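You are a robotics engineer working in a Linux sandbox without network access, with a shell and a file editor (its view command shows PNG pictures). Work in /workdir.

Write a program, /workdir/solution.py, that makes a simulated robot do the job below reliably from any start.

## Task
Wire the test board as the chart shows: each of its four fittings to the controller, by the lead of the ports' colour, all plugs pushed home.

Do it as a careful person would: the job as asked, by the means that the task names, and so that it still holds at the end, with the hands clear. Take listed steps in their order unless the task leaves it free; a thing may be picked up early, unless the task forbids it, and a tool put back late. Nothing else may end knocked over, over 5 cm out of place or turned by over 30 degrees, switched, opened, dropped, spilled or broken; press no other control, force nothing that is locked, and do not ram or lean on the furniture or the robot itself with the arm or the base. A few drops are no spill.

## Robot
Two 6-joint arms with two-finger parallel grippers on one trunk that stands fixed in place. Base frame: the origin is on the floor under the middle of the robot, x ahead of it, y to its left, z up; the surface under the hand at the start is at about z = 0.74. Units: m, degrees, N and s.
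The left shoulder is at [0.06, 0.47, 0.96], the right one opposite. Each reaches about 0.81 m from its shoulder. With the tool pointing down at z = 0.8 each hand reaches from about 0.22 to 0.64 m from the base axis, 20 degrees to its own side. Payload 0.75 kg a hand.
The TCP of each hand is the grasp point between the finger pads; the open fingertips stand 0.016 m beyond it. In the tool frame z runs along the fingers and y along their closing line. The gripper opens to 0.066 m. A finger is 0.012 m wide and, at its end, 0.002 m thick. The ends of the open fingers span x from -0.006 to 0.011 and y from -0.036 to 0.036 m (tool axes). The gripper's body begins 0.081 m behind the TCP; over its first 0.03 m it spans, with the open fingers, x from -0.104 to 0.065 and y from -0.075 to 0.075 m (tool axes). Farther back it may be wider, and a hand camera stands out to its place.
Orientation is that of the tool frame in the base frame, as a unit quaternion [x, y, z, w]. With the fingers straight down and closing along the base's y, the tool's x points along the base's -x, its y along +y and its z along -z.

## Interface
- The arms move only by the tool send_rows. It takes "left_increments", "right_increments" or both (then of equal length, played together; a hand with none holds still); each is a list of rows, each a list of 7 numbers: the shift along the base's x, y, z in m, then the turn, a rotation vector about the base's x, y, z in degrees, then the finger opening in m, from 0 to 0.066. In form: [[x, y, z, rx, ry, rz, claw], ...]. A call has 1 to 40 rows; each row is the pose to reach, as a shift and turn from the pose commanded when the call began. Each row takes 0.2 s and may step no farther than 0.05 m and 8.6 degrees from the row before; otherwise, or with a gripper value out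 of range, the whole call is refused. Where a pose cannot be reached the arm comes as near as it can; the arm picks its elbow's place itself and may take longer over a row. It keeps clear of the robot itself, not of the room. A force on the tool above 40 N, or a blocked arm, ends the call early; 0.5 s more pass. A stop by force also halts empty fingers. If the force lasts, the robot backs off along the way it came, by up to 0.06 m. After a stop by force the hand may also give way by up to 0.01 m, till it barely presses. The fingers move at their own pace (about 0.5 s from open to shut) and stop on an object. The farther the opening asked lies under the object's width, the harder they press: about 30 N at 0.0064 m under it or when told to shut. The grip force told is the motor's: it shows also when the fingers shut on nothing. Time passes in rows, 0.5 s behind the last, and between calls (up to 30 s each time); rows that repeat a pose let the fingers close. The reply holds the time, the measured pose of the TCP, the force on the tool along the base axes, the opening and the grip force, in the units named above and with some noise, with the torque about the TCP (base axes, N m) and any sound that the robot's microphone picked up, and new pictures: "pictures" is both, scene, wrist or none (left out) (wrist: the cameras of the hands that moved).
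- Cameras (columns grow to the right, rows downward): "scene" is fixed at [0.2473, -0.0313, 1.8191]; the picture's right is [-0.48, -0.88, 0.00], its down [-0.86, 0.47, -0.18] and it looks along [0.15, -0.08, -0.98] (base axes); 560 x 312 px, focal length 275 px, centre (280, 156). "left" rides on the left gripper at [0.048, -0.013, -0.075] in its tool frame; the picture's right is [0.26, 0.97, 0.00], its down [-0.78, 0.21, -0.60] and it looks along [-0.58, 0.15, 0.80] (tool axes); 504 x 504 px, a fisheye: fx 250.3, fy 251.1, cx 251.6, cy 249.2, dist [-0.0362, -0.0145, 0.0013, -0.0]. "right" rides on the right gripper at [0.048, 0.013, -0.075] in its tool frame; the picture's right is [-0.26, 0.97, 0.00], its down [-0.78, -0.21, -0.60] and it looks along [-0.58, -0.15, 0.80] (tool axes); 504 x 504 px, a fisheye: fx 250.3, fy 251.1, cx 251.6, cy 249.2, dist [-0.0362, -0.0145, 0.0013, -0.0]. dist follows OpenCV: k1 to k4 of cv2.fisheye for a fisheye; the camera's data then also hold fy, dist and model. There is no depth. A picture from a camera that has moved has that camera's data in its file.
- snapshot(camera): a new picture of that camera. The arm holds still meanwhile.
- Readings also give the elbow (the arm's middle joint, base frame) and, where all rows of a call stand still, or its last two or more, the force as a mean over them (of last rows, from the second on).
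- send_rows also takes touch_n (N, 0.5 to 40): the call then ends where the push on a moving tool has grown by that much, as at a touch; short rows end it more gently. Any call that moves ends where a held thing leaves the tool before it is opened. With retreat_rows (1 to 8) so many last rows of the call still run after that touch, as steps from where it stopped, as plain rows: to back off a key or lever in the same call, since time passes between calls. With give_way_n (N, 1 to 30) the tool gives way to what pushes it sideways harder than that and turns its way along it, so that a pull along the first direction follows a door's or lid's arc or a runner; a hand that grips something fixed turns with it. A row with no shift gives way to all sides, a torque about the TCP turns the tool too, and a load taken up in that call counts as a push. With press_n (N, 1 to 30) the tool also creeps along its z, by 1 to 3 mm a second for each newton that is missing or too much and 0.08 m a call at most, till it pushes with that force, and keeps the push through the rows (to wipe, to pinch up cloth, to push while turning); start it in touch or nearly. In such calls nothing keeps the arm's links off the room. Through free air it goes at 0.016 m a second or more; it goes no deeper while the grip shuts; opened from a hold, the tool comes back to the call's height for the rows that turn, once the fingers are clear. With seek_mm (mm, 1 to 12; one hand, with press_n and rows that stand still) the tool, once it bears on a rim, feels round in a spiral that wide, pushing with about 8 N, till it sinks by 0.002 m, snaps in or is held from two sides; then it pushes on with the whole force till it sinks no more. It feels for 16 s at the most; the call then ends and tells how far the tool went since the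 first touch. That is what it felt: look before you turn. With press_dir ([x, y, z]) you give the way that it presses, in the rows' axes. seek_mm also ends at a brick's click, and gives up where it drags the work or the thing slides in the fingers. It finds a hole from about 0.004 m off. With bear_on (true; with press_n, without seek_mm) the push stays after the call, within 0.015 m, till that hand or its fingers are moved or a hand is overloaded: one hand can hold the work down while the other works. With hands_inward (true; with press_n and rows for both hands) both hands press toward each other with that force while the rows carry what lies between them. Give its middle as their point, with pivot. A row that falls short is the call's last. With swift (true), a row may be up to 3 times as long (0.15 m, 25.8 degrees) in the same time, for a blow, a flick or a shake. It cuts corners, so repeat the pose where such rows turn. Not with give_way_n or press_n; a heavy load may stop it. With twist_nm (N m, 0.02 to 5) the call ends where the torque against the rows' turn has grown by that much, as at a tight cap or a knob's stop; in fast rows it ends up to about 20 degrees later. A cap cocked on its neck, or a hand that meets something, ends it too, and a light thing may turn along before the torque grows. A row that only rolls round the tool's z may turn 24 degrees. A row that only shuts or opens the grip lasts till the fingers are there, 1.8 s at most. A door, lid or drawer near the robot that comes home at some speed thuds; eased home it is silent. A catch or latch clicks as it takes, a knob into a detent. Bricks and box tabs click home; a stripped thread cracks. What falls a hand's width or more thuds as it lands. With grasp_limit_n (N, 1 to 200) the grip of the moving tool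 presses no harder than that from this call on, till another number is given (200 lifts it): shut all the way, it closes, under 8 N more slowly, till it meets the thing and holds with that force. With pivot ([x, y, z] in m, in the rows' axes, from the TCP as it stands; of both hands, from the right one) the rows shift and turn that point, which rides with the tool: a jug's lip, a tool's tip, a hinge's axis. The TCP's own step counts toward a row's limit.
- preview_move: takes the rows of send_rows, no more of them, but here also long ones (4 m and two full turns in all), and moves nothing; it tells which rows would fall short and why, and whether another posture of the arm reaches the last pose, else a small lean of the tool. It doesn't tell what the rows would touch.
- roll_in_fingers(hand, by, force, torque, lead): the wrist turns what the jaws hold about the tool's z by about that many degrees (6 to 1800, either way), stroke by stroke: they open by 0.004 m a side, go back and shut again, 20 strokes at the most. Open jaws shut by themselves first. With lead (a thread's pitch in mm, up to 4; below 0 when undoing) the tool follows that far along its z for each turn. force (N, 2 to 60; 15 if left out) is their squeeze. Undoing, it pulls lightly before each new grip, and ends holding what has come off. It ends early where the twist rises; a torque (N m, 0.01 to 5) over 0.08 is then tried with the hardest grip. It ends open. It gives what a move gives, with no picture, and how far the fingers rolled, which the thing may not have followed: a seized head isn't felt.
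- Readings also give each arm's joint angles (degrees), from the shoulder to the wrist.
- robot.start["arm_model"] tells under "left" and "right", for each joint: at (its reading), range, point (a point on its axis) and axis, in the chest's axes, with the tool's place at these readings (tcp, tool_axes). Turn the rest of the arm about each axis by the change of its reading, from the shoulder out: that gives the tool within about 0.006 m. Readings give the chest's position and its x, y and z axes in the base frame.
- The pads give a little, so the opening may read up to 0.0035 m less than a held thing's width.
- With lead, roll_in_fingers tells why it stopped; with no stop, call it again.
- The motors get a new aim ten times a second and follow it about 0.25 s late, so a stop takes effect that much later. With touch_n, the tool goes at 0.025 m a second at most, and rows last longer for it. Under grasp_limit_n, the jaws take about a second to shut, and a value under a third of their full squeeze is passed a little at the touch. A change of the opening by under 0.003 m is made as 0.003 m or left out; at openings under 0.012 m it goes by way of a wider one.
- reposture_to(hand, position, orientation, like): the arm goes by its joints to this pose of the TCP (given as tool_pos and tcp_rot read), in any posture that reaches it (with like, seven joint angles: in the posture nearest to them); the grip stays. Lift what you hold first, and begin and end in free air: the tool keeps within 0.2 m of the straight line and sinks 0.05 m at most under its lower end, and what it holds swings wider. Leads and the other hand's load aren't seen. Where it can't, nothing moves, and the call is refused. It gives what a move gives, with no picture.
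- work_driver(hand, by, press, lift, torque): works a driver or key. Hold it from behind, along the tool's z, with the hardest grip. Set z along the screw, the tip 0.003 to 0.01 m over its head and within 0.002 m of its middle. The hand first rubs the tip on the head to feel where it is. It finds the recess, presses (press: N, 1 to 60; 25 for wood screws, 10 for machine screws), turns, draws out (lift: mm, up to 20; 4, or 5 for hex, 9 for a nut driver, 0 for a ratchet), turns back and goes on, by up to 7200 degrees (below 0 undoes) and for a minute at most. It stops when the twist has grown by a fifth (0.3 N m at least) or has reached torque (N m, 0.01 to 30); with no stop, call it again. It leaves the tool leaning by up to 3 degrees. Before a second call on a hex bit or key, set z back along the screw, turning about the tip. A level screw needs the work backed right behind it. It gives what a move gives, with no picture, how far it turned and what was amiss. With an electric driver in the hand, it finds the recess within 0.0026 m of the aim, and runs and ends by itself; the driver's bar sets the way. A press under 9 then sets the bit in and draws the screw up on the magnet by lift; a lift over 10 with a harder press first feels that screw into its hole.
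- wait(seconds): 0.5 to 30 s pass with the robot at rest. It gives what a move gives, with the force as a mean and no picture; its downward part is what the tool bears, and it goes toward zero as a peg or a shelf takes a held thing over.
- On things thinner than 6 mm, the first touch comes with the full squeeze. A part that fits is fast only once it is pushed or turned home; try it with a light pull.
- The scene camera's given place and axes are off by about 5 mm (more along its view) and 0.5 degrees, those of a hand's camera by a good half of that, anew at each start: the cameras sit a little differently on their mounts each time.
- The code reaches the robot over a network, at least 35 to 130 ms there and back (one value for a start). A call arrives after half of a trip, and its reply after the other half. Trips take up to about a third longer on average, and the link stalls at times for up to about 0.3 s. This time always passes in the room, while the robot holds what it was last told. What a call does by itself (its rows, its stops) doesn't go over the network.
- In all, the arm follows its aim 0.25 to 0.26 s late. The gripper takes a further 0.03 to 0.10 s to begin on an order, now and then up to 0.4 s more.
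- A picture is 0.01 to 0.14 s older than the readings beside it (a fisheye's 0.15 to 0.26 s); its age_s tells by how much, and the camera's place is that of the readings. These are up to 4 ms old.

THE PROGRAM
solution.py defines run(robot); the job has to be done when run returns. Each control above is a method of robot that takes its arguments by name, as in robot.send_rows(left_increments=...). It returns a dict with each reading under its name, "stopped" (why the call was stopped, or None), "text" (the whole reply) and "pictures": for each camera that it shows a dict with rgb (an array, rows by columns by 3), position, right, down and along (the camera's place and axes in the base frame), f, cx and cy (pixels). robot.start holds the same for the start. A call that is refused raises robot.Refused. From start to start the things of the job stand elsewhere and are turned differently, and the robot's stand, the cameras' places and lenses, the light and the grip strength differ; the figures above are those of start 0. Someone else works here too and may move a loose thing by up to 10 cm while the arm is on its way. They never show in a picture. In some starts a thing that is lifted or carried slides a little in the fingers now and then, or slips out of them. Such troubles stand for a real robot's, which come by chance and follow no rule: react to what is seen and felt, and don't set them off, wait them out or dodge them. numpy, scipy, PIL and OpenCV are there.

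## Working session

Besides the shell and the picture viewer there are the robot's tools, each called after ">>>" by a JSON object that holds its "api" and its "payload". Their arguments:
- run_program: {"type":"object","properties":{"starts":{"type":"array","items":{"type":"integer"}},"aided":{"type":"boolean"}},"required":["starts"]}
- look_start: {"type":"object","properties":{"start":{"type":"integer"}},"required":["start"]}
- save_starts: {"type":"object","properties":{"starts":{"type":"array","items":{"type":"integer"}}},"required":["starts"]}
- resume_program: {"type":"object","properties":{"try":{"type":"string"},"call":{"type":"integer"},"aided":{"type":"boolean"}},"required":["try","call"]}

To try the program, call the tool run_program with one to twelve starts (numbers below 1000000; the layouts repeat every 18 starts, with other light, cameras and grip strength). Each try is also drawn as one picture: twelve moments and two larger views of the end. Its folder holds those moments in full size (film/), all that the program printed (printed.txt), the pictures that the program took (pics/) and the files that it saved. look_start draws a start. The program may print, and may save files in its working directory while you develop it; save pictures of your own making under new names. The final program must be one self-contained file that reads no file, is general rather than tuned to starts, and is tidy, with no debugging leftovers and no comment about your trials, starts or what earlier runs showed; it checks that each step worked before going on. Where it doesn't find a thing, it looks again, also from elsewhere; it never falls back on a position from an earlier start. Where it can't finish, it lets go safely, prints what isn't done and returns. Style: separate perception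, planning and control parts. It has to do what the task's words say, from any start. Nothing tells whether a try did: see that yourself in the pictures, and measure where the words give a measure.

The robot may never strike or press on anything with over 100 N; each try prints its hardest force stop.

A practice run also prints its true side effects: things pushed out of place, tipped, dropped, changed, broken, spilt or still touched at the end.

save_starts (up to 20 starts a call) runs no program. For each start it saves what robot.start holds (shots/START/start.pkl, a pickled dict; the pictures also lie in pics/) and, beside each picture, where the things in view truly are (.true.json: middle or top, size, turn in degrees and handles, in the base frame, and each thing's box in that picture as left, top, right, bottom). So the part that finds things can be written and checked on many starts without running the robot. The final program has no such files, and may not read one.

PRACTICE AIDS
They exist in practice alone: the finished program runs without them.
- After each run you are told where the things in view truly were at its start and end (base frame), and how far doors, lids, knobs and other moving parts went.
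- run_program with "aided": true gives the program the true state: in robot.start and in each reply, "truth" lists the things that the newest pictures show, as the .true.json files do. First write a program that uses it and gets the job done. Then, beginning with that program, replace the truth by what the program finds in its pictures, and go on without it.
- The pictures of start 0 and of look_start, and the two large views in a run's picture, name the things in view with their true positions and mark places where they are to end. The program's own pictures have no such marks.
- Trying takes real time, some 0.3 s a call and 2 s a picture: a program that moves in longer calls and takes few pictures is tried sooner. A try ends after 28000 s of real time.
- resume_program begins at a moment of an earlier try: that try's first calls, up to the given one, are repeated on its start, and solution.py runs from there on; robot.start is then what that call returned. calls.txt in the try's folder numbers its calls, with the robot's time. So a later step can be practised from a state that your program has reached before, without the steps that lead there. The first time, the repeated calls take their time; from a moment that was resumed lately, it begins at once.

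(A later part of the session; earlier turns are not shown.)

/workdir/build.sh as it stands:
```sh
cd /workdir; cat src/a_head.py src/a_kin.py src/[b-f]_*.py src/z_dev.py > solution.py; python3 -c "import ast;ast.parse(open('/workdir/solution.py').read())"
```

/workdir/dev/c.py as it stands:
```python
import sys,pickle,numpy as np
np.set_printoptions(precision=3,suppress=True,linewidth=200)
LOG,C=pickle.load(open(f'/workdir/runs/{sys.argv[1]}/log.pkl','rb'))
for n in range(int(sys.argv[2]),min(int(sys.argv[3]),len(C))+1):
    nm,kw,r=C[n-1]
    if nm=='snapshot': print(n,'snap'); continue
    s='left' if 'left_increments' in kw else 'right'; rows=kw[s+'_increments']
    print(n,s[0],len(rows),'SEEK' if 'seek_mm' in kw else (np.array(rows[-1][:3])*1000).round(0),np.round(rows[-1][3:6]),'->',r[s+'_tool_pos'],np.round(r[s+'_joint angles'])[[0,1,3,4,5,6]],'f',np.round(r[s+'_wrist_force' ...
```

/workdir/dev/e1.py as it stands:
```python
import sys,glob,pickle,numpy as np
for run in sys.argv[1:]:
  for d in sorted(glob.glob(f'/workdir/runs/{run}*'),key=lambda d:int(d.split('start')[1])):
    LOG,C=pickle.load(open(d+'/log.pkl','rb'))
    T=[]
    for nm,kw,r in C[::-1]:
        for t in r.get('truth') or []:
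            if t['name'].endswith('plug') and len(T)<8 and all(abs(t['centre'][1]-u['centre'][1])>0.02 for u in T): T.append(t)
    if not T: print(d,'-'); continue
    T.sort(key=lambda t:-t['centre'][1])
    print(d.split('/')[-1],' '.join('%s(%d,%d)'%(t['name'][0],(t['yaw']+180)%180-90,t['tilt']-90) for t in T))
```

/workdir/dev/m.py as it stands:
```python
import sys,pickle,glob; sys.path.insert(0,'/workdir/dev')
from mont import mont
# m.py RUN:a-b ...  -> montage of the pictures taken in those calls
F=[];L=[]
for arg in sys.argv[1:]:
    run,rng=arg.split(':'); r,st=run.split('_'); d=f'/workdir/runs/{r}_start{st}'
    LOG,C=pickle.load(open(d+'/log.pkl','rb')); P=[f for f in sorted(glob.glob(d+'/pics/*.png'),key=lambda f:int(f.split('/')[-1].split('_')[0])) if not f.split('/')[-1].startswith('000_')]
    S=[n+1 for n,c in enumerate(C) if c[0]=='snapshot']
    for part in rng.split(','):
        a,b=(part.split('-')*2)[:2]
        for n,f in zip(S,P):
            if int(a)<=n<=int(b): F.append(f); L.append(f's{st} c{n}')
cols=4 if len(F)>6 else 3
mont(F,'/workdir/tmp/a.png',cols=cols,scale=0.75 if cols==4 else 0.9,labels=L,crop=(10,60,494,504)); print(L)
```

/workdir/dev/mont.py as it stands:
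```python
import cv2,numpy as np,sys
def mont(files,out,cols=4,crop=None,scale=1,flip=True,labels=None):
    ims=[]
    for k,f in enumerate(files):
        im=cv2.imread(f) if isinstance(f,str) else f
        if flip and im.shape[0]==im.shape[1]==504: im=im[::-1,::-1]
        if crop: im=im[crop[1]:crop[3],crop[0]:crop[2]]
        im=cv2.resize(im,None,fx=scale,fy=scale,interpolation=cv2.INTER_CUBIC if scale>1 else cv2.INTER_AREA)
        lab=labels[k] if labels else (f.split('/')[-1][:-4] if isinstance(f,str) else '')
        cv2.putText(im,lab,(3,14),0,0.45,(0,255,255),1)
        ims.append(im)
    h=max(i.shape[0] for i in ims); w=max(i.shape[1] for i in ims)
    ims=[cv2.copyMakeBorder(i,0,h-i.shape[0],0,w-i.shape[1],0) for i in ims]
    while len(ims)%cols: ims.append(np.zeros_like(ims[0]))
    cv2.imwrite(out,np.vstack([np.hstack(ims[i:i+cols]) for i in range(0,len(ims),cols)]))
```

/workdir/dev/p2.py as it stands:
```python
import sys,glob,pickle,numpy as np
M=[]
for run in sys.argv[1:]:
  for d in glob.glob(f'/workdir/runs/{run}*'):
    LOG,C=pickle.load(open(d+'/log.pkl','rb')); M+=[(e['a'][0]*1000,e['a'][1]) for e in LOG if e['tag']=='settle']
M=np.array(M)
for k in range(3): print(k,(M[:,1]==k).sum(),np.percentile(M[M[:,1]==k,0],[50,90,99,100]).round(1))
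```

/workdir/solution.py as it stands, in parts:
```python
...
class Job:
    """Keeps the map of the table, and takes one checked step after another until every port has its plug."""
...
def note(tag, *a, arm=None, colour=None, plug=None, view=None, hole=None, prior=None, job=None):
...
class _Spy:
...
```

>>> {"api": "run_program", "payload": {"starts": [36,37,38,39,40,41,43,45,47,48,49,50], "aided": true}}

```text
start 36: the program ran to its end; ended at 474 s after 340 calls; force stops 0; side effects: none; picture: runs/025_start36/film.png
truly, at the start (base frame, m): red lead middle [0.363, 0.045, 0.743]; red plug middle [0.473, 0.09, 0.747], turned -82.0 degrees; red plug middle [0.481, 0.03, 0.747], turned -82.0 degrees; yellow lead middle [0.379, 0.177, 0.743]; yellow plug middle [0.497, 0.188, 0.747], turned -99.0 degrees; yellow plug middle [0.488, 0.128, 0.747], turned -99.0 degrees; blue lead middle [0.349, -0.213, 0.743]; blue plug middle [0.451, -0.273, 0.747], turned -106.0 degrees; blue plug middle [0.468, -0.216, 0.747], turned -106.0 degrees; green lead middle [0.324, -0.087, 0.743]; green plug middle [0.417, -0.161, 0.747], turned -114.0 degrees; green plug middle [0.441, -0.107, 0.747], turned -114.0 degrees
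truly, at the end (base frame, m): red lead middle [0.442, 0.122, 0.763]; red plug middle [0.529, 0.26, 0.779], turned -90.0 degrees; red plug middle [0.529, -0.015, 0.779], turned -90.0 degrees; yellow lead middle [0.417, 0.093, 0.758]; yellow plug middle [0.529, 0.15, 0.778], turned -90.0 degrees; yellow plug middle [0.529, 0.035, 0.778], turned -90.0 degrees; blue lead middle [0.418, -0.173, 0.76]; blue plug middle [0.529, -0.23, 0.779], turned -90.0 degrees; blue plug middle [0.529, -0.115, 0.779], turned -90.0 degrees; green lead middle [0.442, -0.202, 0.765]; green plug middle [0.529, -0.34, 0.779], turned -90.0 degrees; green plug middle [0.528, -0.065, 0.779], turned -90.0 degrees; brown box lid flap middle [0.425, 0.533, 0.741], turned to 0.0 degrees (shut 90.0, open 0.0); brown box right lid wing middle [0.314, 0.631, 0.741], turned to 0.0 degrees (shut 90.0, open 0.0); brown box lid middle [0.425, 0.634, 0.741], turned to 0.0 degrees (shut 90.0, open 0.0); brown box right back ear middle [0.304, 0.741, 0.741], turned to 0.0 degrees (shut 90.0, open 0.0)
truly, parts that move: brown box lid flap turns from 90 (shut) to 0 (open) degrees: 0 at the start, 0 to 0 on the way, 0 at the end; brown box right lid wing turns from 90 (shut) to 0 (open) degrees: 0 at the start, 0 to 0 on the way, 0 at the end; brown box lid turns from 90 (shut) to 0 (open) degrees: 0 at the start, 0 to 0 on the way, 0 at the end; brown box left lid wing turns from 90 (shut) to 0 (open) degrees: 0 at the start, 0 to 0 on the way, 0 at the end; brown box right back ear turns from 90 (shut) to 0 (open) degrees: 0 at the start, 0 to 0 on the way, 0 at the end

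start 37: the program ran to its end; ended at 553 s after 384 calls; force stops 0; side effects: none; picture: runs/025_start37/film.png
truly, at the start (base frame, m): red lead middle [0.36, 0.094, 0.743]; red plug middle [0.472, 0.132, 0.747], turned -86.0 degrees; red plug middle [0.476, 0.072, 0.747], turned -86.0 degrees; yellow lead middle [0.352, 0.202, 0.743]; yellow plug middle [0.442, 0.279, 0.747], turned -64.0 degrees; yellow plug middle [0.468, 0.225, 0.747], turned -64.0 degrees; blue lead middle [0.387, -0.114, 0.743]; blue plug middle [0.496, -0.16, 0.747], turned -98.0 degrees; blue plug middle [0.505, -0.101, 0.747], turned -98.0 degrees; green lead middle [0.297, -0.018, 0.743]; green plug middle [0.416, -0.019, 0.747], turned -76.0 degrees; green plug middle [0.402, 0.039, 0.747], turned -76.0 degrees
truly, at the end (base frame, m): red lead middle [0.441, 0.223, 0.765]; red plug middle [0.528, 0.36, 0.779], turned -91.0 degrees; red plug middle [0.529, 0.085, 0.778], turned -91.0 degrees; yellow lead middle [0.418, 0.192, 0.758]; yellow plug middle [0.529, 0.25, 0.778], turned -90.0 degrees; yellow plug middle [0.529, 0.135, 0.779], turned -90.0 degrees; blue lead middle [0.417, -0.071, 0.758]; blue plug middle [0.528, -0.13, 0.778], turned -90.0 degrees; blue plug middle [0.529, -0.015, 0.779], turned -90.0 degrees; green lead middle [0.443, -0.102, 0.764]; green plug middle [0.529, -0.24, 0.779], turned -90.0 degrees; green plug middle [0.529, 0.035, 0.779], turned -90.0 degrees; brown box lid flap middle [0.425, 0.633, 0.741], turned to 0.0 degrees (shut 90.0, open 0.0); brown box right lid wing middle [0.314, 0.731, 0.741], turned to 0.0 degrees (shut 90.0, open 0.0); brown box lid middle [0.425, 0.734, 0.741], turned to 0.0 degrees (shut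 90.0, open 0.0)
truly, parts that move: brown box lid flap turns from 90 (shut) to 0 (open) degrees: 0 at the start, 0 to 0 on the way, 0 at the end; brown box right lid wing turns from 90 (shut) to 0 (open) degrees: 0 at the start, 0 to 0 on the way, 0 at the end; brown box lid turns from 90 (shut) to 0 (open) degrees: 0 at the start, 0 to 0 on the way, 0 at the end; brown box left lid wing turns from 90 (shut) to 0 (open) degrees: 0 at the start, 0 to 0 on the way, 0 at the end

start 38: the program ran to its end; ended at 769 s after 495 calls; force stops 0; side effects: none; picture: runs/025_start38/film.png
truly, at the start (base frame, m): red lead middle [0.334, 0.115, 0.743]; red plug middle [0.449, 0.086, 0.747], turned -119.0 degrees; red plug middle [0.421, 0.033, 0.747], turned -119.0 degrees; yellow lead middle [0.389, 0.281, 0.743]; yellow plug middle [0.502, 0.243, 0.747], turned -123.0 degrees; yellow plug middle [0.469, 0.193, 0.747], turned -123.0 degrees; blue lead middle [0.395, -0.283, 0.743]; blue plug middle [0.511, -0.307, 0.747], turned -87.0 degrees; blue plug middle [0.508, -0.248, 0.747], turned -87.0 degrees; green lead middle [0.381, -0.07, 0.743]; green plug middle [0.492, -0.027, 0.747], turned -83.0 degrees
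truly, at the end (base frame, m): red lead middle [0.441, 0.121, 0.763]; red plug middle [0.529, 0.26, 0.778], turned -90.0 degrees; red plug middle [0.529, -0.015, 0.778], turned -90.0 degrees; yellow lead middle [0.417, 0.094, 0.758]; yellow plug middle [0.529, 0.15, 0.778], turned -91.0 degrees; yellow plug middle [0.529, 0.035, 0.778], turned -91.0 degrees; blue lead middle [0.431, -0.168, 0.758]; blue plug middle [0.529, -0.115, 0.779], turned -90.0 degrees; blue plug middle [0.529, -0.23, 0.779], turned -91.0 degrees; green lead middle [0.443, -0.198, 0.765]; green plug middle [0.529, -0.34, 0.779], turned -90.0 degrees; green plug middle [0.529, -0.065, 0.779], turned -90.0 degrees; brown box lid flap middle [0.425, 0.533, 0.741], turned to 0.0 degrees (shut 90.0, open 0.0); brown box right lid wing middle [0.314, 0.631, 0.741], turned to 0.0 degrees (shut 90.0, open 0.0); brown box lid middle [0.425, 0.634, 0.741], turned to 0.0 degrees (shut 90.0, open 0.0); brown box left lid wing middle [0.536, 0.631, 0.741], turned to 0.0 degrees (shut 90.0, open 0.0)
truly, parts that move: brown box lid flap turns from 90 (shut) to 0 (open) degrees: 0 at the start, 0 to 0 on the way, 0 at the end; brown box right lid wing turns from 90 (shut) to 0 (open) degrees: 0 at the start, 0 to 0 on the way, 0 at the end; brown box lid turns from 90 (shut) to 0 (open) degrees: 0 at the start, 0 to 0 on the way, 0 at the end; brown box right back ear turns from 90 (shut) to 0 (open) degrees: 0 at the start, 0 to 0 on the way, 0 at the end; brown box back wall turns from 90 (shut) to 0 (open) degrees: -0 at the start, -0 to -0 on the way, -0 at the end; brown box left lid wing turns from 90 (shut) to 0 (open) degrees: 0 at the start, 0 to 0 on the way, 0 at the end

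start 39: the program ran to its end; ended at 669 s after 437 calls; force stops 0; side effects: none; picture: runs/025_start39/film.png
truly, at the start (base frame, m): red lead middle [0.324, 0.167, 0.743]; red plug middle [0.442, 0.167, 0.747], turned -105.0 degrees; red plug middle [0.427, 0.109, 0.747], turned -105.0 degrees; yellow lead middle [0.323, 0.35, 0.743]; yellow plug middle [0.442, 0.358, 0.747], turned -101.0 degrees; yellow plug middle [0.43, 0.299, 0.747], turned -101.0 degrees; blue lead middle [0.302, -0.155, 0.743]; blue plug middle [0.41, -0.205, 0.747], turned -100.0 degrees; blue plug middle [0.421, -0.146, 0.747], turned -100.0 degrees; green lead middle [0.34, -0.064, 0.743]; green plug middle [0.457, -0.048, 0.747], turned -68.0 degrees; green plug middle [0.434, 0.007, 0.747], turned -68.0 degrees; brown box lid flap middle [0.375, 0.683, 0.741], turned to 0.0 degrees (shut 90.0, open 0.0)
truly, at the end (base frame, m): red lead middle [0.392, 0.273, 0.764]; red plug middle [0.479, 0.41, 0.778], turned -89.0 degrees; red plug middle [0.479, 0.135, 0.78], turned -90.0 degrees; yellow lead middle [0.369, 0.246, 0.756]; yellow plug middle [0.479, 0.3, 0.778], turned -90.0 degrees; yellow plug middle [0.479, 0.185, 0.778], turned -90.0 degrees; blue lead middle [0.368, -0.022, 0.758]; blue plug middle [0.479, -0.08, 0.779], turned -90.0 degrees; blue plug middle [0.479, 0.035, 0.779], turned -90.0 degrees; green lead middle [0.394, -0.051, 0.76]; green plug middle [0.479, -0.19, 0.778], turned -90.0 degrees; green plug middle [0.479, 0.085, 0.779], turned -91.0 degrees; brown box lid flap middle [0.375, 0.683, 0.741], turned to 0.0 degrees (shut 90.0, open 0.0); brown box right lid wing middle [0.264, 0.781, 0.741], turned to 0.0 degrees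 (shut 90.0, open 0.0); brown box lid middle [0.375, 0.784, 0.741], turned to 0.0 degrees (shut 90.0, open 0.0)
truly, parts that move: brown box lid flap turns from 90 (shut) to 0 (open) degrees: 0 at the start, 0 to 0 on the way, 0 at the end; brown box right lid wing turns from 90 (shut) to 0 (open) degrees: 0 at the start, 0 to 0 on the way, 0 at the end; brown box lid turns from 90 (shut) to 0 (open) degrees: 0 at the start, 0 to 0 on the way, 0 at the end; brown box left lid wing turns from 90 (shut) to 0 (open) degrees: 0 at the start, 0 to 0 on the way, 0 at the end

start 40: the program ran to its end; ended at 574 s after 384 calls; force stops 0; side effects: none; picture: runs/025_start40/film.png
truly, at the start (base frame, m): red lead middle [0.344, 0.084, 0.743]; red plug middle [0.433, 0.161, 0.747], turned -64.0 degrees; red plug middle [0.46, 0.107, 0.747], turned -64.0 degrees; yellow lead middle [0.283, 0.256, 0.743]; yellow plug middle [0.401, 0.273, 0.747], turned -96.0 degrees; yellow plug middle [0.394, 0.213, 0.747], turned -96.0 degrees; blue lead middle [0.319, -0.255, 0.743]; blue plug middle [0.431, -0.215, 0.747], turned -56.0 degrees; blue plug middle [0.397, -0.165, 0.747], turned -56.0 degrees; green lead middle [0.343, -0.062, 0.743]; green plug middle [0.454, -0.021, 0.747], turned -55.0 degrees; green plug middle [0.419, 0.028, 0.747], turned -55.0 degrees
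truly, at the end (base frame, m): red lead middle [0.391, 0.172, 0.765]; red plug middle [0.479, 0.31, 0.779], turned -90.0 degrees; red plug middle [0.479, 0.035, 0.779], turned -91.0 degrees; yellow lead middle [0.368, 0.144, 0.759]; yellow plug middle [0.479, 0.2, 0.779], turned -90.0 degrees; yellow plug middle [0.479, 0.085, 0.778], turned -90.0 degrees; blue lead middle [0.368, -0.122, 0.759]; blue plug middle [0.479, -0.18, 0.78], turned -90.0 degrees; blue plug middle [0.479, -0.065, 0.779], turned -90.0 degrees; green lead middle [0.391, -0.152, 0.767]; green plug middle [0.479, -0.29, 0.779], turned -91.0 degrees; green plug middle [0.479, -0.015, 0.779], turned -90.0 degrees; brown box lid flap middle [0.375, 0.583, 0.741], turned to 0.0 degrees (shut 90.0, open 0.0); brown box lid middle [0.375, 0.684, 0.741], turned to 0.0 degrees (shut 90.0, open 0.0); brown box left lid wing middle [0.486, 0.681, 0.741], turned to 0.0 degrees (shut 90.0, open 0.0)
truly, parts that move: brown box lid flap turns from 90 (shut) to 0 (open) degrees: 0 at the start, 0 to 0 on the way, 0 at the end; brown box lid turns from 90 (shut) to 0 (open) degrees: 0 at the start, 0 to 0 on the way, 0 at the end; brown box right lid wing turns from 90 (shut) to 0 (open) degrees: 0 at the start, 0 to 0 on the way, 0 at the end; brown box left lid wing turns from 90 (shut) to 0 (open) degrees: 0 at the start, 0 to 0 on the way, 0 at the end; brown box back wall turns from 90 (shut) to 0 (open) degrees: -0 at the start, -0 to -0 on the way, -0 at the end

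start 41: the program ran to its end; ended at 513 s after 357 calls; force stops 0; side effects: none; picture: runs/025_start41/film.png
truly, at the start (base frame, m): red lead middle [0.321, -0.08, 0.743]; red plug middle [0.433, -0.04, 0.747], turned -85.0 degrees; red plug middle [0.438, -0.1, 0.747], turned -85.0 degrees; yellow lead middle [0.337, 0.141, 0.743]; yellow plug middle [0.452, 0.111, 0.747], turned -119.0 degrees; yellow plug middle [0.423, 0.059, 0.747], turned -119.0 degrees; blue lead middle [0.332, -0.313, 0.743]; blue plug middle [0.439, -0.364, 0.747], turned -101.0 degrees; blue plug middle [0.45, -0.305, 0.747], turned -101.0 degrees; green lead middle [0.322, -0.228, 0.743]; green plug middle [0.44, -0.236, 0.747], turned -79.0 degrees; green plug middle [0.429, -0.178, 0.747], turned -79.0 degrees; wiring chart middle [0.729, -0.142, 0.873], turned -92.0 degrees
truly, at the end (base frame, m): red lead middle [0.392, 0.072, 0.761]; red plug middle [0.479, 0.21, 0.778], turned -90.0 degrees; red plug middle [0.479, -0.065, 0.778], turned -90.0 degrees; yellow lead middle [0.368, 0.042, 0.757]; yellow plug middle [0.479, 0.1, 0.778], turned -90.0 degrees; yellow plug middle [0.479, -0.015, 0.778], turned -90.0 degrees; blue lead middle [0.368, -0.223, 0.759]; blue plug middle [0.479, -0.28, 0.778], turned -90.0 degrees; blue plug middle [0.479, -0.165, 0.779], turned -90.0 degrees; green lead middle [0.392, -0.252, 0.763]; green plug middle [0.478, -0.39, 0.778], turned -90.0 degrees; green plug middle [0.479, -0.115, 0.778], turned -90.0 degrees; brown box lid flap middle [0.375, 0.483, 0.741], turned to 0.0 degrees (shut 90.0, open 0.0); brown box right lid wing middle [0.264, 0.581, 0.741], turned to 0.0 degrees (shut 90.0, open 0.0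); brown box lid middle [0.375, 0.585, 0.741], turned to 0.0 degrees (shut 90.0, open 0.0); brown box left lid wing middle [0.486, 0.581, 0.741], turned to 0.0 degrees (shut 90.0, open 0.0)
truly, parts that move: brown box lid flap turns from 90 (shut) to 0 (open) degrees: 0 at the start, 0 to 0 on the way, 0 at the end; brown box lid turns from 90 (shut) to 0 (open) degrees: 0 at the start, 0 to 0 on the way, 0 at the end; brown box right lid wing turns from 90 (shut) to 0 (open) degrees: 0 at the start, 0 to 0 on the way, 0 at the end; brown box left lid wing turns from 90 (shut) to 0 (open) degrees: 0 at the start, 0 to 0 on the way, 0 at the end

start 43: the program ran to its end; ended at 498 s after 350 calls; force stops 0; side effects: none; picture: runs/025_start43/film.png
truly, at the start (base frame, m): red lead middle [0.289, 0.185, 0.743]; red plug middle [0.406, 0.204, 0.747], turned -95.0 degrees; red plug middle [0.401, 0.144, 0.747], turned -95.0 degrees; yellow lead middle [0.32, 0.422, 0.743]; yellow plug middle [0.438, 0.41, 0.747], turned -111.0 degrees; yellow plug middle [0.417, 0.354, 0.747], turned -111.0 degrees; blue lead middle [0.302, -0.129, 0.743]; blue plug middle [0.399, -0.198, 0.747], turned -111.0 degrees; blue plug middle [0.421, -0.142, 0.747], turned -111.0 degrees; green lead middle [0.302, 0.028, 0.743]; green plug middle [0.409, -0.023, 0.747], turned -101.0 degrees; green plug middle [0.421, 0.036, 0.747], turned -101.0 degrees; brown box lid flap middle [0.375, 0.683, 0.741], turned to 0.0 degrees (shut 90.0, open 0.0); wiring chart middle [0.72, 0.17, 0.873], turned -95.0 degrees
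truly, at the end (base frame, m): red lead middle [0.392, 0.272, 0.763]; red plug middle [0.479, 0.41, 0.778], turned -90.0 degrees; red plug middle [0.479, 0.135, 0.779], turned -90.0 degrees; yellow lead middle [0.367, 0.243, 0.758]; yellow plug middle [0.479, 0.3, 0.779], turned -89.0 degrees; yellow plug middle [0.479, 0.185, 0.778], turned -90.0 degrees; blue lead middle [0.368, -0.023, 0.759]; blue plug middle [0.479, -0.08, 0.779], turned -90.0 degrees; blue plug middle [0.479, 0.035, 0.778], turned -90.0 degrees; green lead middle [0.392, -0.052, 0.764]; green plug middle [0.479, -0.19, 0.779], turned -90.0 degrees; green plug middle [0.479, 0.085, 0.778], turned -90.0 degrees; brown box lid flap middle [0.375, 0.683, 0.741], turned to 0.0 degrees (shut 90.0, open 0.0); brown box right lid wing middle [0.264, 0.781, 0.741], turned to 0.0 degrees (shut 90.0, open 0.0)
truly, parts that move: brown box lid flap turns from 90 (shut) to 0 (open) degrees: 0 at the start, 0 to 0 on the way, 0 at the end; brown box right lid wing turns from 90 (shut) to 0 (open) degrees: 0 at the start, 0 to 0 on the way, 0 at the end; brown box lid turns from 90 (shut) to 0 (open) degrees: 0 at the start, 0 to 0 on the way, 0 at the end; brown box left lid wing turns from 90 (shut) to 0 (open) degrees: 0 at the start, 0 to 0 on the way, 0 at the end

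start 45: the program ran to its end; ended at 507 s after 363 calls; force stops 0; side effects: none; picture: runs/025_start45/film.png
truly, at the start (base frame, m): red lead middle [0.311, 0.018, 0.743]; red plug middle [0.42, 0.065, 0.747], turned -81.0 degrees; red plug middle [0.43, 0.006, 0.747], turned -81.0 degrees; yellow lead middle [0.349, 0.213, 0.743]; yellow plug middle [0.465, 0.236, 0.747], turned -93.0 degrees; yellow plug middle [0.462, 0.176, 0.747], turned -93.0 degrees; blue lead middle [0.326, -0.279, 0.743]; blue plug middle [0.425, -0.344, 0.747], turned -109.0 degrees; blue plug middle [0.445, -0.287, 0.747], turned -109.0 degrees; green lead middle [0.338, -0.097, 0.743]; green plug middle [0.447, -0.143, 0.747], turned -98.0 degrees; green plug middle [0.455, -0.083, 0.747], turned -98.0 degrees
truly, at the end (base frame, m): red lead middle [0.391, 0.123, 0.763]; red plug middle [0.479, 0.261, 0.778], turned -91.0 degrees; red plug middle [0.479, -0.015, 0.778], turned -90.0 degrees; yellow lead middle [0.368, 0.094, 0.758]; yellow plug middle [0.479, 0.15, 0.779], turned -90.0 degrees; yellow plug middle [0.479, 0.035, 0.778], turned -90.0 degrees; blue lead middle [0.368, -0.173, 0.759]; blue plug middle [0.479, -0.23, 0.778], turned -91.0 degrees; blue plug middle [0.479, -0.115, 0.779], turned -90.0 degrees; green lead middle [0.393, -0.201, 0.764]; green plug middle [0.479, -0.34, 0.778], turned -90.0 degrees; green plug middle [0.479, -0.065, 0.779], turned -90.0 degrees; brown box lid flap middle [0.375, 0.533, 0.741], turned to 0.0 degrees (shut 90.0, open 0.0); brown box right lid wing middle [0.264, 0.631, 0.741], turned to 0.0 degrees (shut 90.0, open 0.0); brown box lid middle [0.375, 0.635, 0.741], turned to 0.0 degrees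 (shut 90.0, open 0.0); brown box left lid wing middle [0.486, 0.631, 0.741], turned to 0.0 degrees (shut 90.0, open 0.0)
truly, parts that move: brown box lid flap turns from 90 (shut) to 0 (open) degrees: 0 at the start, 0 to 0 on the way, 0 at the end; brown box lid turns from 90 (shut) to 0 (open) degrees: 0 at the start, 0 to 0 on the way, 0 at the end; brown box right lid wing turns from 90 (shut) to 0 (open) degrees: 0 at the start, 0 to 0 on the way, 0 at the end; brown box left lid wing turns from 90 (shut) to 0 (open) degrees: 0 at the start, 0 to 0 on the way, 0 at the end

start 47: the program ran to its end; ended at 550 s after 375 calls; force stops 0; side effects: none; picture: runs/025_start47/film.png
truly, at the start (base frame, m): red lead middle [0.306, 0.139, 0.743]; red plug middle [0.425, 0.148, 0.747], turned -101.0 degrees; red plug middle [0.414, 0.089, 0.747], turned -101.0 degrees; yellow lead middle [0.266, 0.265, 0.743]; yellow plug middle [0.383, 0.246, 0.747], turned -114.0 degrees; yellow plug middle [0.359, 0.191, 0.747], turned -114.0 degrees; blue lead middle [0.348, -0.212, 0.743]; blue plug middle [0.464, -0.242, 0.747], turned -90.0 degrees; blue plug middle [0.463, -0.182, 0.747], turned -90.0 degrees; green lead middle [0.334, -0.125, 0.743]; green plug middle [0.45, -0.099, 0.747], turned -63.0 degrees; green plug middle [0.422, -0.046, 0.747], turned -63.0 degrees
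truly, at the end (base frame, m): red lead middle [0.391, 0.172, 0.763]; red plug middle [0.479, 0.31, 0.778], turned -90.0 degrees; red plug middle [0.479, 0.035, 0.779], turned -90.0 degrees; yellow lead middle [0.368, 0.143, 0.758]; yellow plug middle [0.479, 0.2, 0.779], turned -89.0 degrees; yellow plug middle [0.479, 0.085, 0.778], turned -90.0 degrees; blue lead middle [0.368, -0.123, 0.759]; blue plug middle [0.479, -0.18, 0.779], turned -90.0 degrees; blue plug middle [0.479, -0.065, 0.779], turned -90.0 degrees; green lead middle [0.392, -0.151, 0.764]; green plug middle [0.479, -0.29, 0.779], turned -91.0 degrees; green plug middle [0.479, -0.015, 0.779], turned -90.0 degrees; brown box lid flap middle [0.375, 0.583, 0.741], turned to 0.0 degrees (shut 90.0, open 0.0); brown box lid middle [0.375, 0.684, 0.741], turned to 0.0 degrees (shut 90.0, open 0.0); brown box left lid wing middle [0.486, 0.681, 0.741], turned to 0.0 degrees (shut 90.0, open 0.0)
truly, parts that move: brown box lid flap turns from 90 (shut) to 0 (open) degrees: 0 at the start, 0 to 0 on the way, 0 at the end; brown box lid turns from 90 (shut) to 0 (open) degrees: 0 at the start, 0 to 0 on the way, 0 at the end; brown box right lid wing turns from 90 (shut) to 0 (open) degrees: 0 at the start, 0 to 0 on the way, 0 at the end; brown box left lid wing turns from 90 (shut) to 0 (open) degrees: 0 at the start, 0 to 0 on the way, 0 at the end; brown box back wall turns from 90 (shut) to 0 (open) degrees: -0 at the start, -0 to -0 on the way, -0 at the end

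start 48: the program ran to its end; ended at 576 s after 390 calls; force stops 1, the hardest at 40 N; side effects: none; picture: runs/025_start48/film.png
truly, at the start (base frame, m): red lead middle [0.269, -0.034, 0.743]; red plug middle [0.352, 0.051, 0.747], turned -59.0 degrees; red plug middle [0.383, -0.001, 0.747], turned -59.0 degrees; yellow lead middle [0.282, 0.26, 0.743]; yellow plug middle [0.393, 0.218, 0.747], turned -125.0 degrees; yellow plug middle [0.359, 0.169, 0.747], turned -125.0 degrees; blue lead middle [0.337, -0.303, 0.743]; blue plug middle [0.453, -0.277, 0.747], turned -63.0 degrees; blue plug middle [0.426, -0.223, 0.747], turned -63.0 degrees; green lead middle [0.323, -0.109, 0.743]; green plug middle [0.435, -0.148, 0.747], turned -95.0 degrees; green plug middle [0.439, -0.089, 0.747], turned -95.0 degrees; wiring chart middle [0.751, 0.04, 0.873], turned -100.0 degrees
truly, at the end (base frame, m): red lead middle [0.392, 0.122, 0.764]; red plug middle [0.479, 0.26, 0.778], turned -90.0 degrees; red plug middle [0.479, -0.015, 0.779], turned -90.0 degrees; yellow lead middle [0.368, 0.094, 0.759]; yellow plug middle [0.479, 0.15, 0.779], turned -90.0 degrees; yellow plug middle [0.479, 0.035, 0.779], turned -91.0 degrees; blue lead middle [0.368, -0.173, 0.759]; blue plug middle [0.479, -0.23, 0.779], turned -90.0 degrees; blue plug middle [0.479, -0.115, 0.779], turned -90.0 degrees; green lead middle [0.392, -0.202, 0.765]; green plug middle [0.479, -0.34, 0.779], turned -90.0 degrees; green plug middle [0.479, -0.065, 0.778], turned -90.0 degrees; brown box lid flap middle [0.375, 0.533, 0.741], turned to 0.0 degrees (shut 90.0, open 0.0); brown box lid middle [0.375, 0.634, 0.741], turned to 0.0 degrees (shut 90.0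, open 0.0); brown box left lid wing middle [0.486, 0.631, 0.741], turned to 0.0 degrees (shut 90.0, open 0.0); brown box right back ear middle [0.254, 0.741, 0.741], turned to 0.0 degrees (shut 90.0, open 0.0)
truly, parts that move: brown box lid flap turns from 90 (shut) to 0 (open) degrees: 0 at the start, 0 to 0 on the way, 0 at the end; brown box lid turns from 90 (shut) to 0 (open) degrees: 0 at the start, 0 to 0 on the way, 0 at the end; brown box right lid wing turns from 90 (shut) to 0 (open) degrees: 0 at the start, 0 to 0 on the way, 0 at the end; brown box left lid wing turns from 90 (shut) to 0 (open) degrees: 0 at the start, 0 to 0 on the way, 0 at the end; brown box right back ear turns from 90 (shut) to 0 (open) degrees: 0 at the start, 0 to 0 on the way, 0 at the end

start 49: the program ran to its end; ended at 540 s after 365 calls; force stops 0; side effects: none; picture: runs/025_start49/film.png
truly, at the start (base frame, m): red lead middle [0.266, 0.092, 0.743]; red plug middle [0.384, 0.083, 0.747], turned -109.0 degrees; red plug middle [0.364, 0.026, 0.747], turned -109.0 degrees; yellow lead middle [0.258, 0.279, 0.743]; yellow plug middle [0.371, 0.242, 0.747], turned -123.0 degrees; yellow plug middle [0.338, 0.192, 0.747], turned -123.0 degrees; blue lead middle [0.345, -0.31, 0.743]; blue plug middle [0.462, -0.325, 0.747], turned -83.0 degrees; blue plug middle [0.455, -0.266, 0.747], turned -83.0 degrees; green lead middle [0.322, -0.004, 0.743]; green plug middle [0.425, -0.058, 0.747], turned -107.0 degrees; green plug middle [0.443, 0.0, 0.747], turned -107.0 degrees
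truly, at the end (base frame, m): red lead middle [0.391, 0.172, 0.764]; red plug middle [0.479, 0.31, 0.779], turned -90.0 degrees; red plug middle [0.479, 0.035, 0.779], turned -90.0 degrees; yellow lead middle [0.368, 0.144, 0.759]; yellow plug middle [0.479, 0.2, 0.779], turned -90.0 degrees; yellow plug middle [0.479, 0.085, 0.778], turned -90.0 degrees; blue lead middle [0.367, -0.123, 0.759]; blue plug middle [0.478, -0.18, 0.779], turned -90.0 degrees; blue plug middle [0.479, -0.065, 0.779], turned -89.0 degrees; green lead middle [0.392, -0.154, 0.764]; green plug middle [0.478, -0.29, 0.779], turned -89.0 degrees; green plug middle [0.479, -0.015, 0.779], turned -90.0 degrees; brown box lid flap middle [0.375, 0.583, 0.741], turned to 0.0 degrees (shut 90.0, open 0.0); brown box lid middle [0.375, 0.684, 0.741], turned to 0.0 degrees (shut 90.0, open 0.0); brown box left lid wing middle [0.486, 0.681, 0.741], turned to 0.0 degrees (shut 90.0, open 0.0)
truly, parts that move: brown box lid flap turns from 90 (shut) to 0 (open) degrees: 0 at the start, 0 to 0 on the way, 0 at the end; brown box lid turns from 90 (shut) to 0 (open) degrees: 0 at the start, 0 to 0 on the way, 0 at the end; brown box right lid wing turns from 90 (shut) to 0 (open) degrees: 0 at the start, 0 to 0 on the way, 0 at the end; brown box left lid wing turns from 90 (shut) to 0 (open) degrees: 0 at the start, 0 to 0 on the way, 0 at the end; brown box right back ear turns from 90 (shut) to 0 (open) degrees: 0 at the start, 0 to 0 on the way, 0 at the end; brown box back wall turns from 90 (shut) to 0 (open) degrees: -0 at the start, -0 to -0 on the way, -0 at the end

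start 50: the program ran to its end; ended at 576 s after 385 calls; force stops 0; side effects: none; picture: runs/025_start50/film.png
truly, at the start (base frame, m): red lead middle [0.317, 0.062, 0.743]; red plug middle [0.436, 0.054, 0.747], turned -109.0 degrees; red plug middle [0.417, -0.003, 0.747], turned -109.0 degrees; yellow lead middle [0.331, 0.159, 0.743]; yellow plug middle [0.446, 0.189, 0.747], turned -90.0 degrees; yellow plug middle [0.446, 0.129, 0.747], turned -90.0 degrees; blue lead middle [0.345, -0.238, 0.743]; blue plug middle [0.463, -0.249, 0.747], turned -81.0 degrees; blue plug middle [0.453, -0.19, 0.747], turned -81.0 degrees; green lead middle [0.344, -0.138, 0.743]; green plug middle [0.461, -0.154, 0.747], turned -83.0 degrees; green plug middle [0.454, -0.094, 0.747], turned -83.0 degrees
truly, at the end (base frame, m): red lead middle [0.391, 0.174, 0.765]; red plug middle [0.479, 0.31, 0.778], turned -90.0 degrees; red plug middle [0.479, 0.035, 0.778], turned -91.0 degrees; yellow lead middle [0.368, 0.144, 0.758]; yellow plug middle [0.479, 0.2, 0.779], turned -90.0 degrees; yellow plug middle [0.479, 0.085, 0.779], turned -90.0 degrees; blue lead middle [0.368, -0.123, 0.759]; blue plug middle [0.479, -0.18, 0.778], turned -90.0 degrees; blue plug middle [0.479, -0.065, 0.779], turned -90.0 degrees; green lead middle [0.392, -0.152, 0.764]; green plug middle [0.479, -0.29, 0.779], turned -90.0 degrees; green plug middle [0.479, -0.015, 0.779], turned -89.0 degrees; brown box lid flap middle [0.375, 0.583, 0.741], turned to 0.0 degrees (shut 90.0, open 0.0); brown box lid middle [0.375, 0.684, 0.741], turned to 0.0 degrees (shut 90.0, open 0.0); brown box left lid wing middle [0.486, 0.681, 0.741], turned to 0.0 degrees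 (shut 90.0, open 0.0)
truly, parts that move: brown box lid flap turns from 90 (shut) to 0 (open) degrees: 0 at the start, 0 to 0 on the way, 0 at the end; brown box lid turns from 90 (shut) to 0 (open) degrees: 0 at the start, 0 to 0 on the way, 0 at the end; brown box right lid wing turns from 90 (shut) to 0 (open) degrees: 0 at the start, 0 to 0 on the way, 0 at the end; brown box left lid wing turns from 90 (shut) to 0 (open) degrees: 0 at the start, 0 to 0 on the way, 0 at the end
```

```bash
cd /workdir; python3 dev/s.py 025; python3 dev/e1.py 025; python3 dev/p2.py 025
```

```text
025_start36 339 |r +9 |y +15 |y +15 y:1.6 |g +12 |g~ h |b +15 |b +12 |r +12 |g +12 END@339(8 g-1,0) ## 
025_start37 383 |r~ h? h |y +15 |r~ h |y +12 |r +12 |g +15 h |g~ h |b +15 |b +12 |r +12 |g +12 END@383(8 r-1,0 b-1,-1) ## 
025_start38 494 |b~ h |g +15 h |r +12 |r~ h |y +15 y:1.2 |r~ h |y +15 |g~ h |b +15 |b +12 |r +15 |g DRAW@357(green 9.9 7.3 0.1 10) HEARD@365(pop) b:BARE |b +15 |g DRAW@424(green 4.7 2.5 0.088 0) h |g +15 END@494(8 ) ## 
025_start39 436 |g~ h |b +15 |r +12 h |r~ h |y +15 |y +15 |g~ h? h |g +12 |b +15 |r DRAW@298(red 10.0 4.5 0.064 20) h |r +12 |g +15 y:1.4 AGAIN@401(yellow 0.002 21 ) y:0.5 END@436(8 ) ## 
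025_start40 383 |g~ h? h |g~ h |g +15 h? h |r +15 |y +15 |y +12 |g~ h |b +15 |b +15 |r +15 |g +15 END@383(8 ) ## 
025_start41 356 |r +15 h |r~ h |y +15 |y +15 |g +12 |b +12 |b +15 |r +15 |g +12 g:1.2 END@356(8 g-1,-1) ## 
025_start43 349 |r~ h |r +15 |y +15 |y +12 |g +12 |b +15 |b +15 |r +12 |g +15 END@349(8 ) ## 
025_start45 362 |g +12 |r +15 |r~ h |y +12 |y +12 |g~ h |b +15 |b +15 |r +12 |g +15 END@362(8 ) ## 
025_start47 374 |g +18 |y~ h? h? h |r +12 |y +12 |y +12 |g~ h |b +15 |b +15 |r +12 |g +12 END@374(8 ) ## 
025_start48 389 |r +18 |r~ h |g +18 |y X[ 6.  -0.4 -0.2]@151 24 +15 |y +15 |g~ h |b +15 |b +15 |r +12 |g +15 END@389(8 ) ## 
025_start49 364 |r~ h |y +15 y:1.3 |y +15 |g~ h |g +15 |r +15 |b +15 |b +9 |r +12 |g +12 END@364(8 b-1,0 g-1,0) ## 
025_start50 384 |r~ h |g +15 |b +15 |g~ h |r +12 h? h |y +15 |r~ h |y +12 |b +15 |g +15 |r +15 END@384(8 ) ## 
025_start36 r(0,1) y(0,3) y(0,2) r(0,1) g(0,1) b(0,0) b(0,0) g(0,1)
025_start37 r(-1,1) y(0,2) y(0,1) r(-1,3) g(0,0) b(0,1) b(0,1) g(0,0)
025_start38 r(0,2) y(-1,2) y(-1,3) r(0,2) g(0,0) b(0,1) b(-1,0) g(0,0)
025_start39 r(1,2) y(0,2) y(0,2) r(0,-2) g(-1,0) b(0,1) b(0,0) g(0,1)
025_start40 r(0,0) y(0,0) y(0,2) r(-1,-1) g(0,1) b(0,0) b(0,-2) g(-1,0)
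025_start41 r(0,3) y(0,3) y(0,1) r(0,1) g(0,2) b(0,-1) b(0,3) g(0,3)
025_start43 r(0,2) y(1,1) y(0,3) r(0,1) g(0,2) b(0,2) b(0,1) g(0,1)
025_start45 r(-1,2) y(0,1) y(0,2) r(0,2) g(0,0) b(0,1) b(-1,2) g(0,2)
025_start47 r(0,3) y(1,1) y(0,2) r(0,1) g(0,0) b(0,0) b(0,1) g(-1,1)
025_start48 r(0,2) y(0,1) y(-1,1) r(0,0) g(0,2) b(0,1) b(0,0) g(0,-1)
025_start49 r(0,-1) y(0,1) y(0,2) r(0,0) g(0,1) b(1,1) b(0,1) g(1,1)
025_start50 r(0,2) y(0,1) y(0,1) r(-1,2) g(1,0) b(0,1) b(0,1) g(0,1)
0 226 [1.8 3.  4.2 5.1]
1 127 [1.6 3.1 6.6 7.6]
2 62 [1.7 4.  5.1 5.9]
```

```bash
cd /workdir; awk '$1>=128 && $1<=170' runs/025_start48/notes.txt | grep -v settle | cut -c1-190; python3 dev/c.py 025_start48 143 153; python3 dev/s.py 025 38 | tail -8; python3 dev/m.py 025_38:352-366 025_48:137-139,153-155
```

```text
129 pick 1.0 true [0.359, 0.169, 0.747] yaw -35.0 tilt 90 est-true [ 3.5  2.7 -0.2]
130 held [-0.5 -0.1 11.2] [3.1 1.8 0.3] 0.0129 
132 inhand 0.697 [-0.3  1.4 -0.1] [ 0.  0. -0.] true [0.348, 0.171, 0.814] yaw -36.0 tilt 90 est-true [ 4.   2.5 -1. ]
135 inhand 0.8615 [-0.7 -0.5  1.5] [ 0.   3.7 -0. ] true [0.439, 0.033, 0.779] yaw -1.0 tilt 92 est-true [4.3 3.7 0.7]
135 ring 0.8611 [-0.9  0.7 -0.5] 
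137 near [-9.6 -0.  -0.5] 
138 near [-6.9 -0.  -0.3] 
139 near [-5.   0.6  0. ] 
140 near [-1.7  0.1  0.1] 
140 before [-1.7  0.1  0.1] true [0.469, 0.035, 0.777] yaw -1.0 tilt 95 est-true [4.1 4.4 1.3]
141 step 0 [-1.1  0.1 -0.4] 
142 step 3 [ 0.5  0.1 -0.4] 
143 step 3 [ 1.2  0.2 -0.5] 
144 step 6 [ 2.4  0.3 -0.6] 
145 step 6 [ 2.5  0.4 -0.6] 
146 step 9 [ 3.2  0.3 -0.4] 
147 step 12 [ 3.7  0.3 -0.3] 
148 step 15 [ 4.   0.1 -0.3] 
149 step 18 [ 4.5 -0.1 -0.4] 
150 step 21 [ 4.7 -0.1 -0.6] 
151 step 24 [ 6.  -0.4 -0.2] 
151 push [ 6.  -0.4 -0.2]  24 stopped in row 3 (left hand): the force on the tool passed its limit at 40 N (the readings are from after the stop); the commanded pose is now the measured one 
154 inhand 0.8333 [ 0.4  0.3 -0.9] [ 0.   0.  -0.1] true [0.438, 0.036, 0.773] yaw -2.0 tilt 91 est-true [ 3.6  4.2 -0.1]
154 ring 0.6944 [-0.5  0.8 -0.9] 
156 near [-9.9 -0.4 -0.8] 
157 near [-6.7 -0.2 -0.2] 
158 near [-4.1 -0.1 -0. ] 
159 near [-2.3  0.4 -0. ] 
159 before [-2.3  0.4 -0. ] true [0.469, 0.035, 0.779] yaw -1.0 tilt 91 est-true [3.9 4.7 0.7]
160 step 0 [-1.9  0.3 -0.9] 
161 step 3 [-0.   0.5 -1.1] 
162 step 3 [ 0.9  0.3 -1. ] 
163 step 6 [ 1.7  0.7 -1.1] 
164 step 9 [ 3.3  0.6 -1. ] 
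165 step 9 [ 3.5  0.6 -1. ] 
166 step 12 [ 3.9  0.5 -0.8] 
167 step 15 [ 7.8  0.7 -1. ] 
167 push [ 7.8  0.7 -1. ] snap 15 None true [0.479, 0.035, 0.779] yaw -1.0 tilt 91 est-true [ 4.   5.2 -0.3]
143 l 3 [ 2.  0. -0.] [ 0. -0.  0.] -> [0.4687, 0.0338, 0.7868] [49. 51. 64. -9. 49. 52.] f [-14.  10.   2.] 0.0127 229.0  
144 l 3 [10.  7.  2.] [-0. -1.  1.] -> [0.4698, 0.034, 0.7867] [49. 51. 64. -9. 49. 52.] f [-16.  12.   3.] 0.0127 230.2  
145 l 3 [1. 0. 0.] [ 0. -0.  0.] -> [0.47, 0.034, 0.7867] [49. 51. 64. -9. 49. 52.] f [-18.  12.   2.] 0.0127 231.4  
146 l 3 [10.  7.  2.] [-0. -1.  1.] -> [0.4708, 0.0339, 0.7869] [49. 51. 64. -9. 50. 52.] f [-22.  13.   3.] 0.0127 232.7  
147 l 3 [10.  7.  2.] [-0. -1.  1.] -> [0.4713, 0.0338, 0.7869] [49. 51. 64. -9. 50. 52.] f [-18.   7.   5.] 0.0127 233.9  
148 l 3 [10.  7.  2.] [-0. -1.  1.] -> [0.4715, 0.0338, 0.787] [49. 51. 64. -9. 49. 52.] f [-23.   6.   4.] 0.0127 235.1  
149 l 3 [9. 7. 3.] [-0. -1.  1.] -> [0.472, 0.0336, 0.7869] [49. 51. 63. -9. 50. 52.] f [-34.  16.   5.] 0.0127 236.3  
150 l 3 [9. 8. 3.] [-0. -1.  1.] -> [0.4722, 0.0336, 0.7866] [49. 51. 63. -9. 50. 52.] f [-33.  12.   4.] 0.0127 237.6  
151 l 3 [9. 8. 3.] [-0. -1.  1.] -> [0.4735, 0.0333, 0.787] [49. 51. 63. -9. 50. 52.] f [ 1. -0.  1.] 0.0127 238.7  stopped in row 3 (left hand): the force 
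152 l 4 [0. 0. 0.] [0. 0. 0.] -> [0.4735, 0.0333, 0.787] [49. 51. 63. -9. 50. 52.] f [ 4. -4. -1.] 0.0127 240.1  
153 l 9 [-39.  -2.   5.] [-1. -0.  0.] -> [0.4338, 0.0345, 0.7829] [ 52.  47.  73. -11.  45.  57.] f [ 8. -9. -3.] 0.0129 242.6  
  227 g449,-119,51>-78 r20 c3~ LAY@240([0.429, -0.176, 0.747] -1.211) h 
  248 b452,-231,11>-127 r20 c2 +15 b:-1.3 
  281 b474,-255,-60>-242 r25 c0 +12 b:-2.0 
  318 r467,102,30>250 l25 c0 +15 r:0.3 
  353 g470,-121,41>-76 r20 c2 DRAW@357(green 9.9 7.3 0.1 10) CORDW@364(0.003) HEARD@365(pop) LAY@365([0.456, -0.174, 0.747] -1.022) b:BARE b:-1.7 g:-1.6 r:0.4 y:0.6 y:0.9 r:0.4 
  386 b512,-193,3>-126 r25 c0 +15 b:-1.0 
  421 g431,-156,44>-76 r20 c3 DRAW@424(green 4.7 2.5 0.088 0) CORDW@431(0.002) LAY@432([0.456, -0.174, 0.747] -1.019) h 
  440 g417,-203,33>-76 r15 c2 +15 g:-1.7 g:-1.5 b:-1.2 b:-1.4 g:-1.5 r:0.4 y:0.6 y:0.9 r:0.3 END@494(8 ) ## 
['s38 c353', 's38 c357', 's48 c154']
```

View /workdir/tmp/a.png

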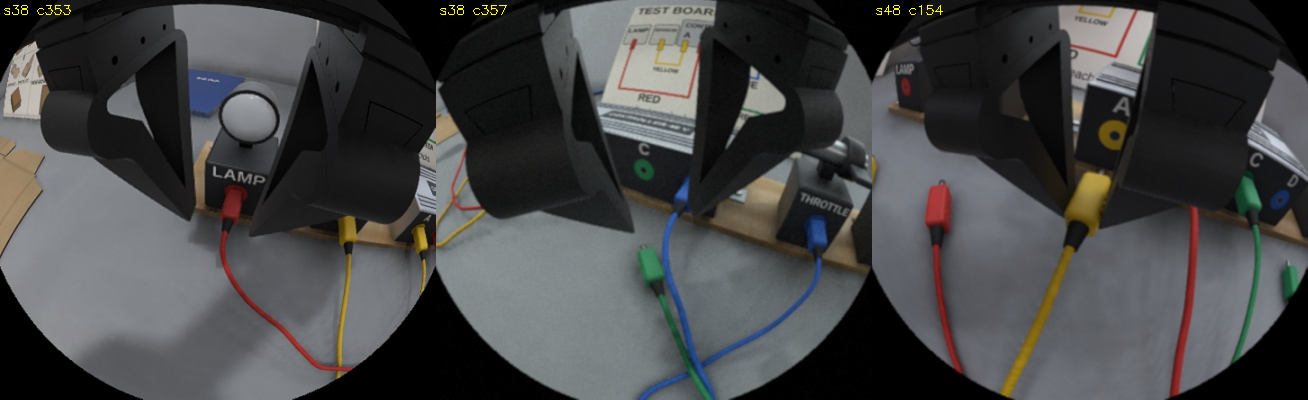

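```bash
cd /workdir; grep -h SETBACK runs/0{17,18,19,20,21,23,24,25}*/notes.txt | cut -d' ' -f3- | sed -E 's/(red|green|blue|yellow|left|right)/X/g; s/[0-9.]+/N/g' | cut -c1-60 | sort | uniq -c | sort -rn; cat > dev/q1.py <<'EOF'
import sys,glob,pickle,numpy as np
for d in sorted(glob.glob('/workdir/runs/0[12]*')):
    try: LOG,C=pickle.load(open(d+'/log.pkl','rb'))
    except Exception: continue
    first={}
    for e in LOG:
        if e['tag']=='PLAN': first.setdefault(e['a'][0],e['n'])
    if not first: continue
    seen={}; out=[]
    for n,(nm,kw,r) in enumerate(C):
        for t in r.get('truth') or []:
            if t['name'].endswith('lead'):
                c=t['name'].split()[0]
                if n>first.get(c,0)+4: continue
            elif t['name'].endswith('plug'): continue
            else: c=t['name']
            p=np.array(t.get('centre') or t.get('top'))
            if c in seen and np.linalg.norm(p-seen[c])>0.025: out.append('%s@%d %dmm'%(c,n,1000*np.linalg.norm(p-seen[c])))
            seen[c]=p
    if out: print(d.split('/')[-1],out[:5])
EOF
python3 dev/q1.py | tail -30
```

```text
     35 the X hand was stopped: stopped in row N (X hand): the force
      6 the fingers shut to N m, which is not the X lead 
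      5 the X plug does not sit in the fingers as it should 
      3 the X plug is no longer where it was 
020_start10 ['green@65 75mm']
021_start8 ['green@104 37mm', 'green@125 40mm']
025_start37 ['blue@201 28mm']
```

```bash
cd /workdir; cat > dev/inject.py <<'EOF'

# practice only: lets some carried plugs fall, to exercise the recovery
_insert = Job.insert
_rng = np.random.default_rng()
def _ins(self, arm, port, held):
    _ST['k'] = _ST.get('k', 0) + 1
    if _ST['k'] in (2, 5, 8): _ST['drop'] = int(_rng.integers(1, 3))
    return _insert(self, arm, port, held)
Job.insert = _ins
_get = _Spy.__getattr__
def _ga(s, name):
    f = _get(s, name)
    def call(**kw):
        if name == 'send_rows' and _ST.get('drop'):
            _ST['drop'] -= 1
            if not _ST['drop']:
                key = next(iter(kw)); rows = kw[key]; i = int(_rng.integers(0, len(rows)))
                kw[key] = (rows[:i + 1] + [rows[i][:6] + [0.024]] * 4 + rows[i:] + rows[-1:] * 2)[:40]
                note('DROP', i, len(rows))
        return f(**kw)
    return call
_Spy.__getattr__ = _ga
EOF
sh build.sh; cat dev/inject.py >> solution.py
```

```text
(no output)
```

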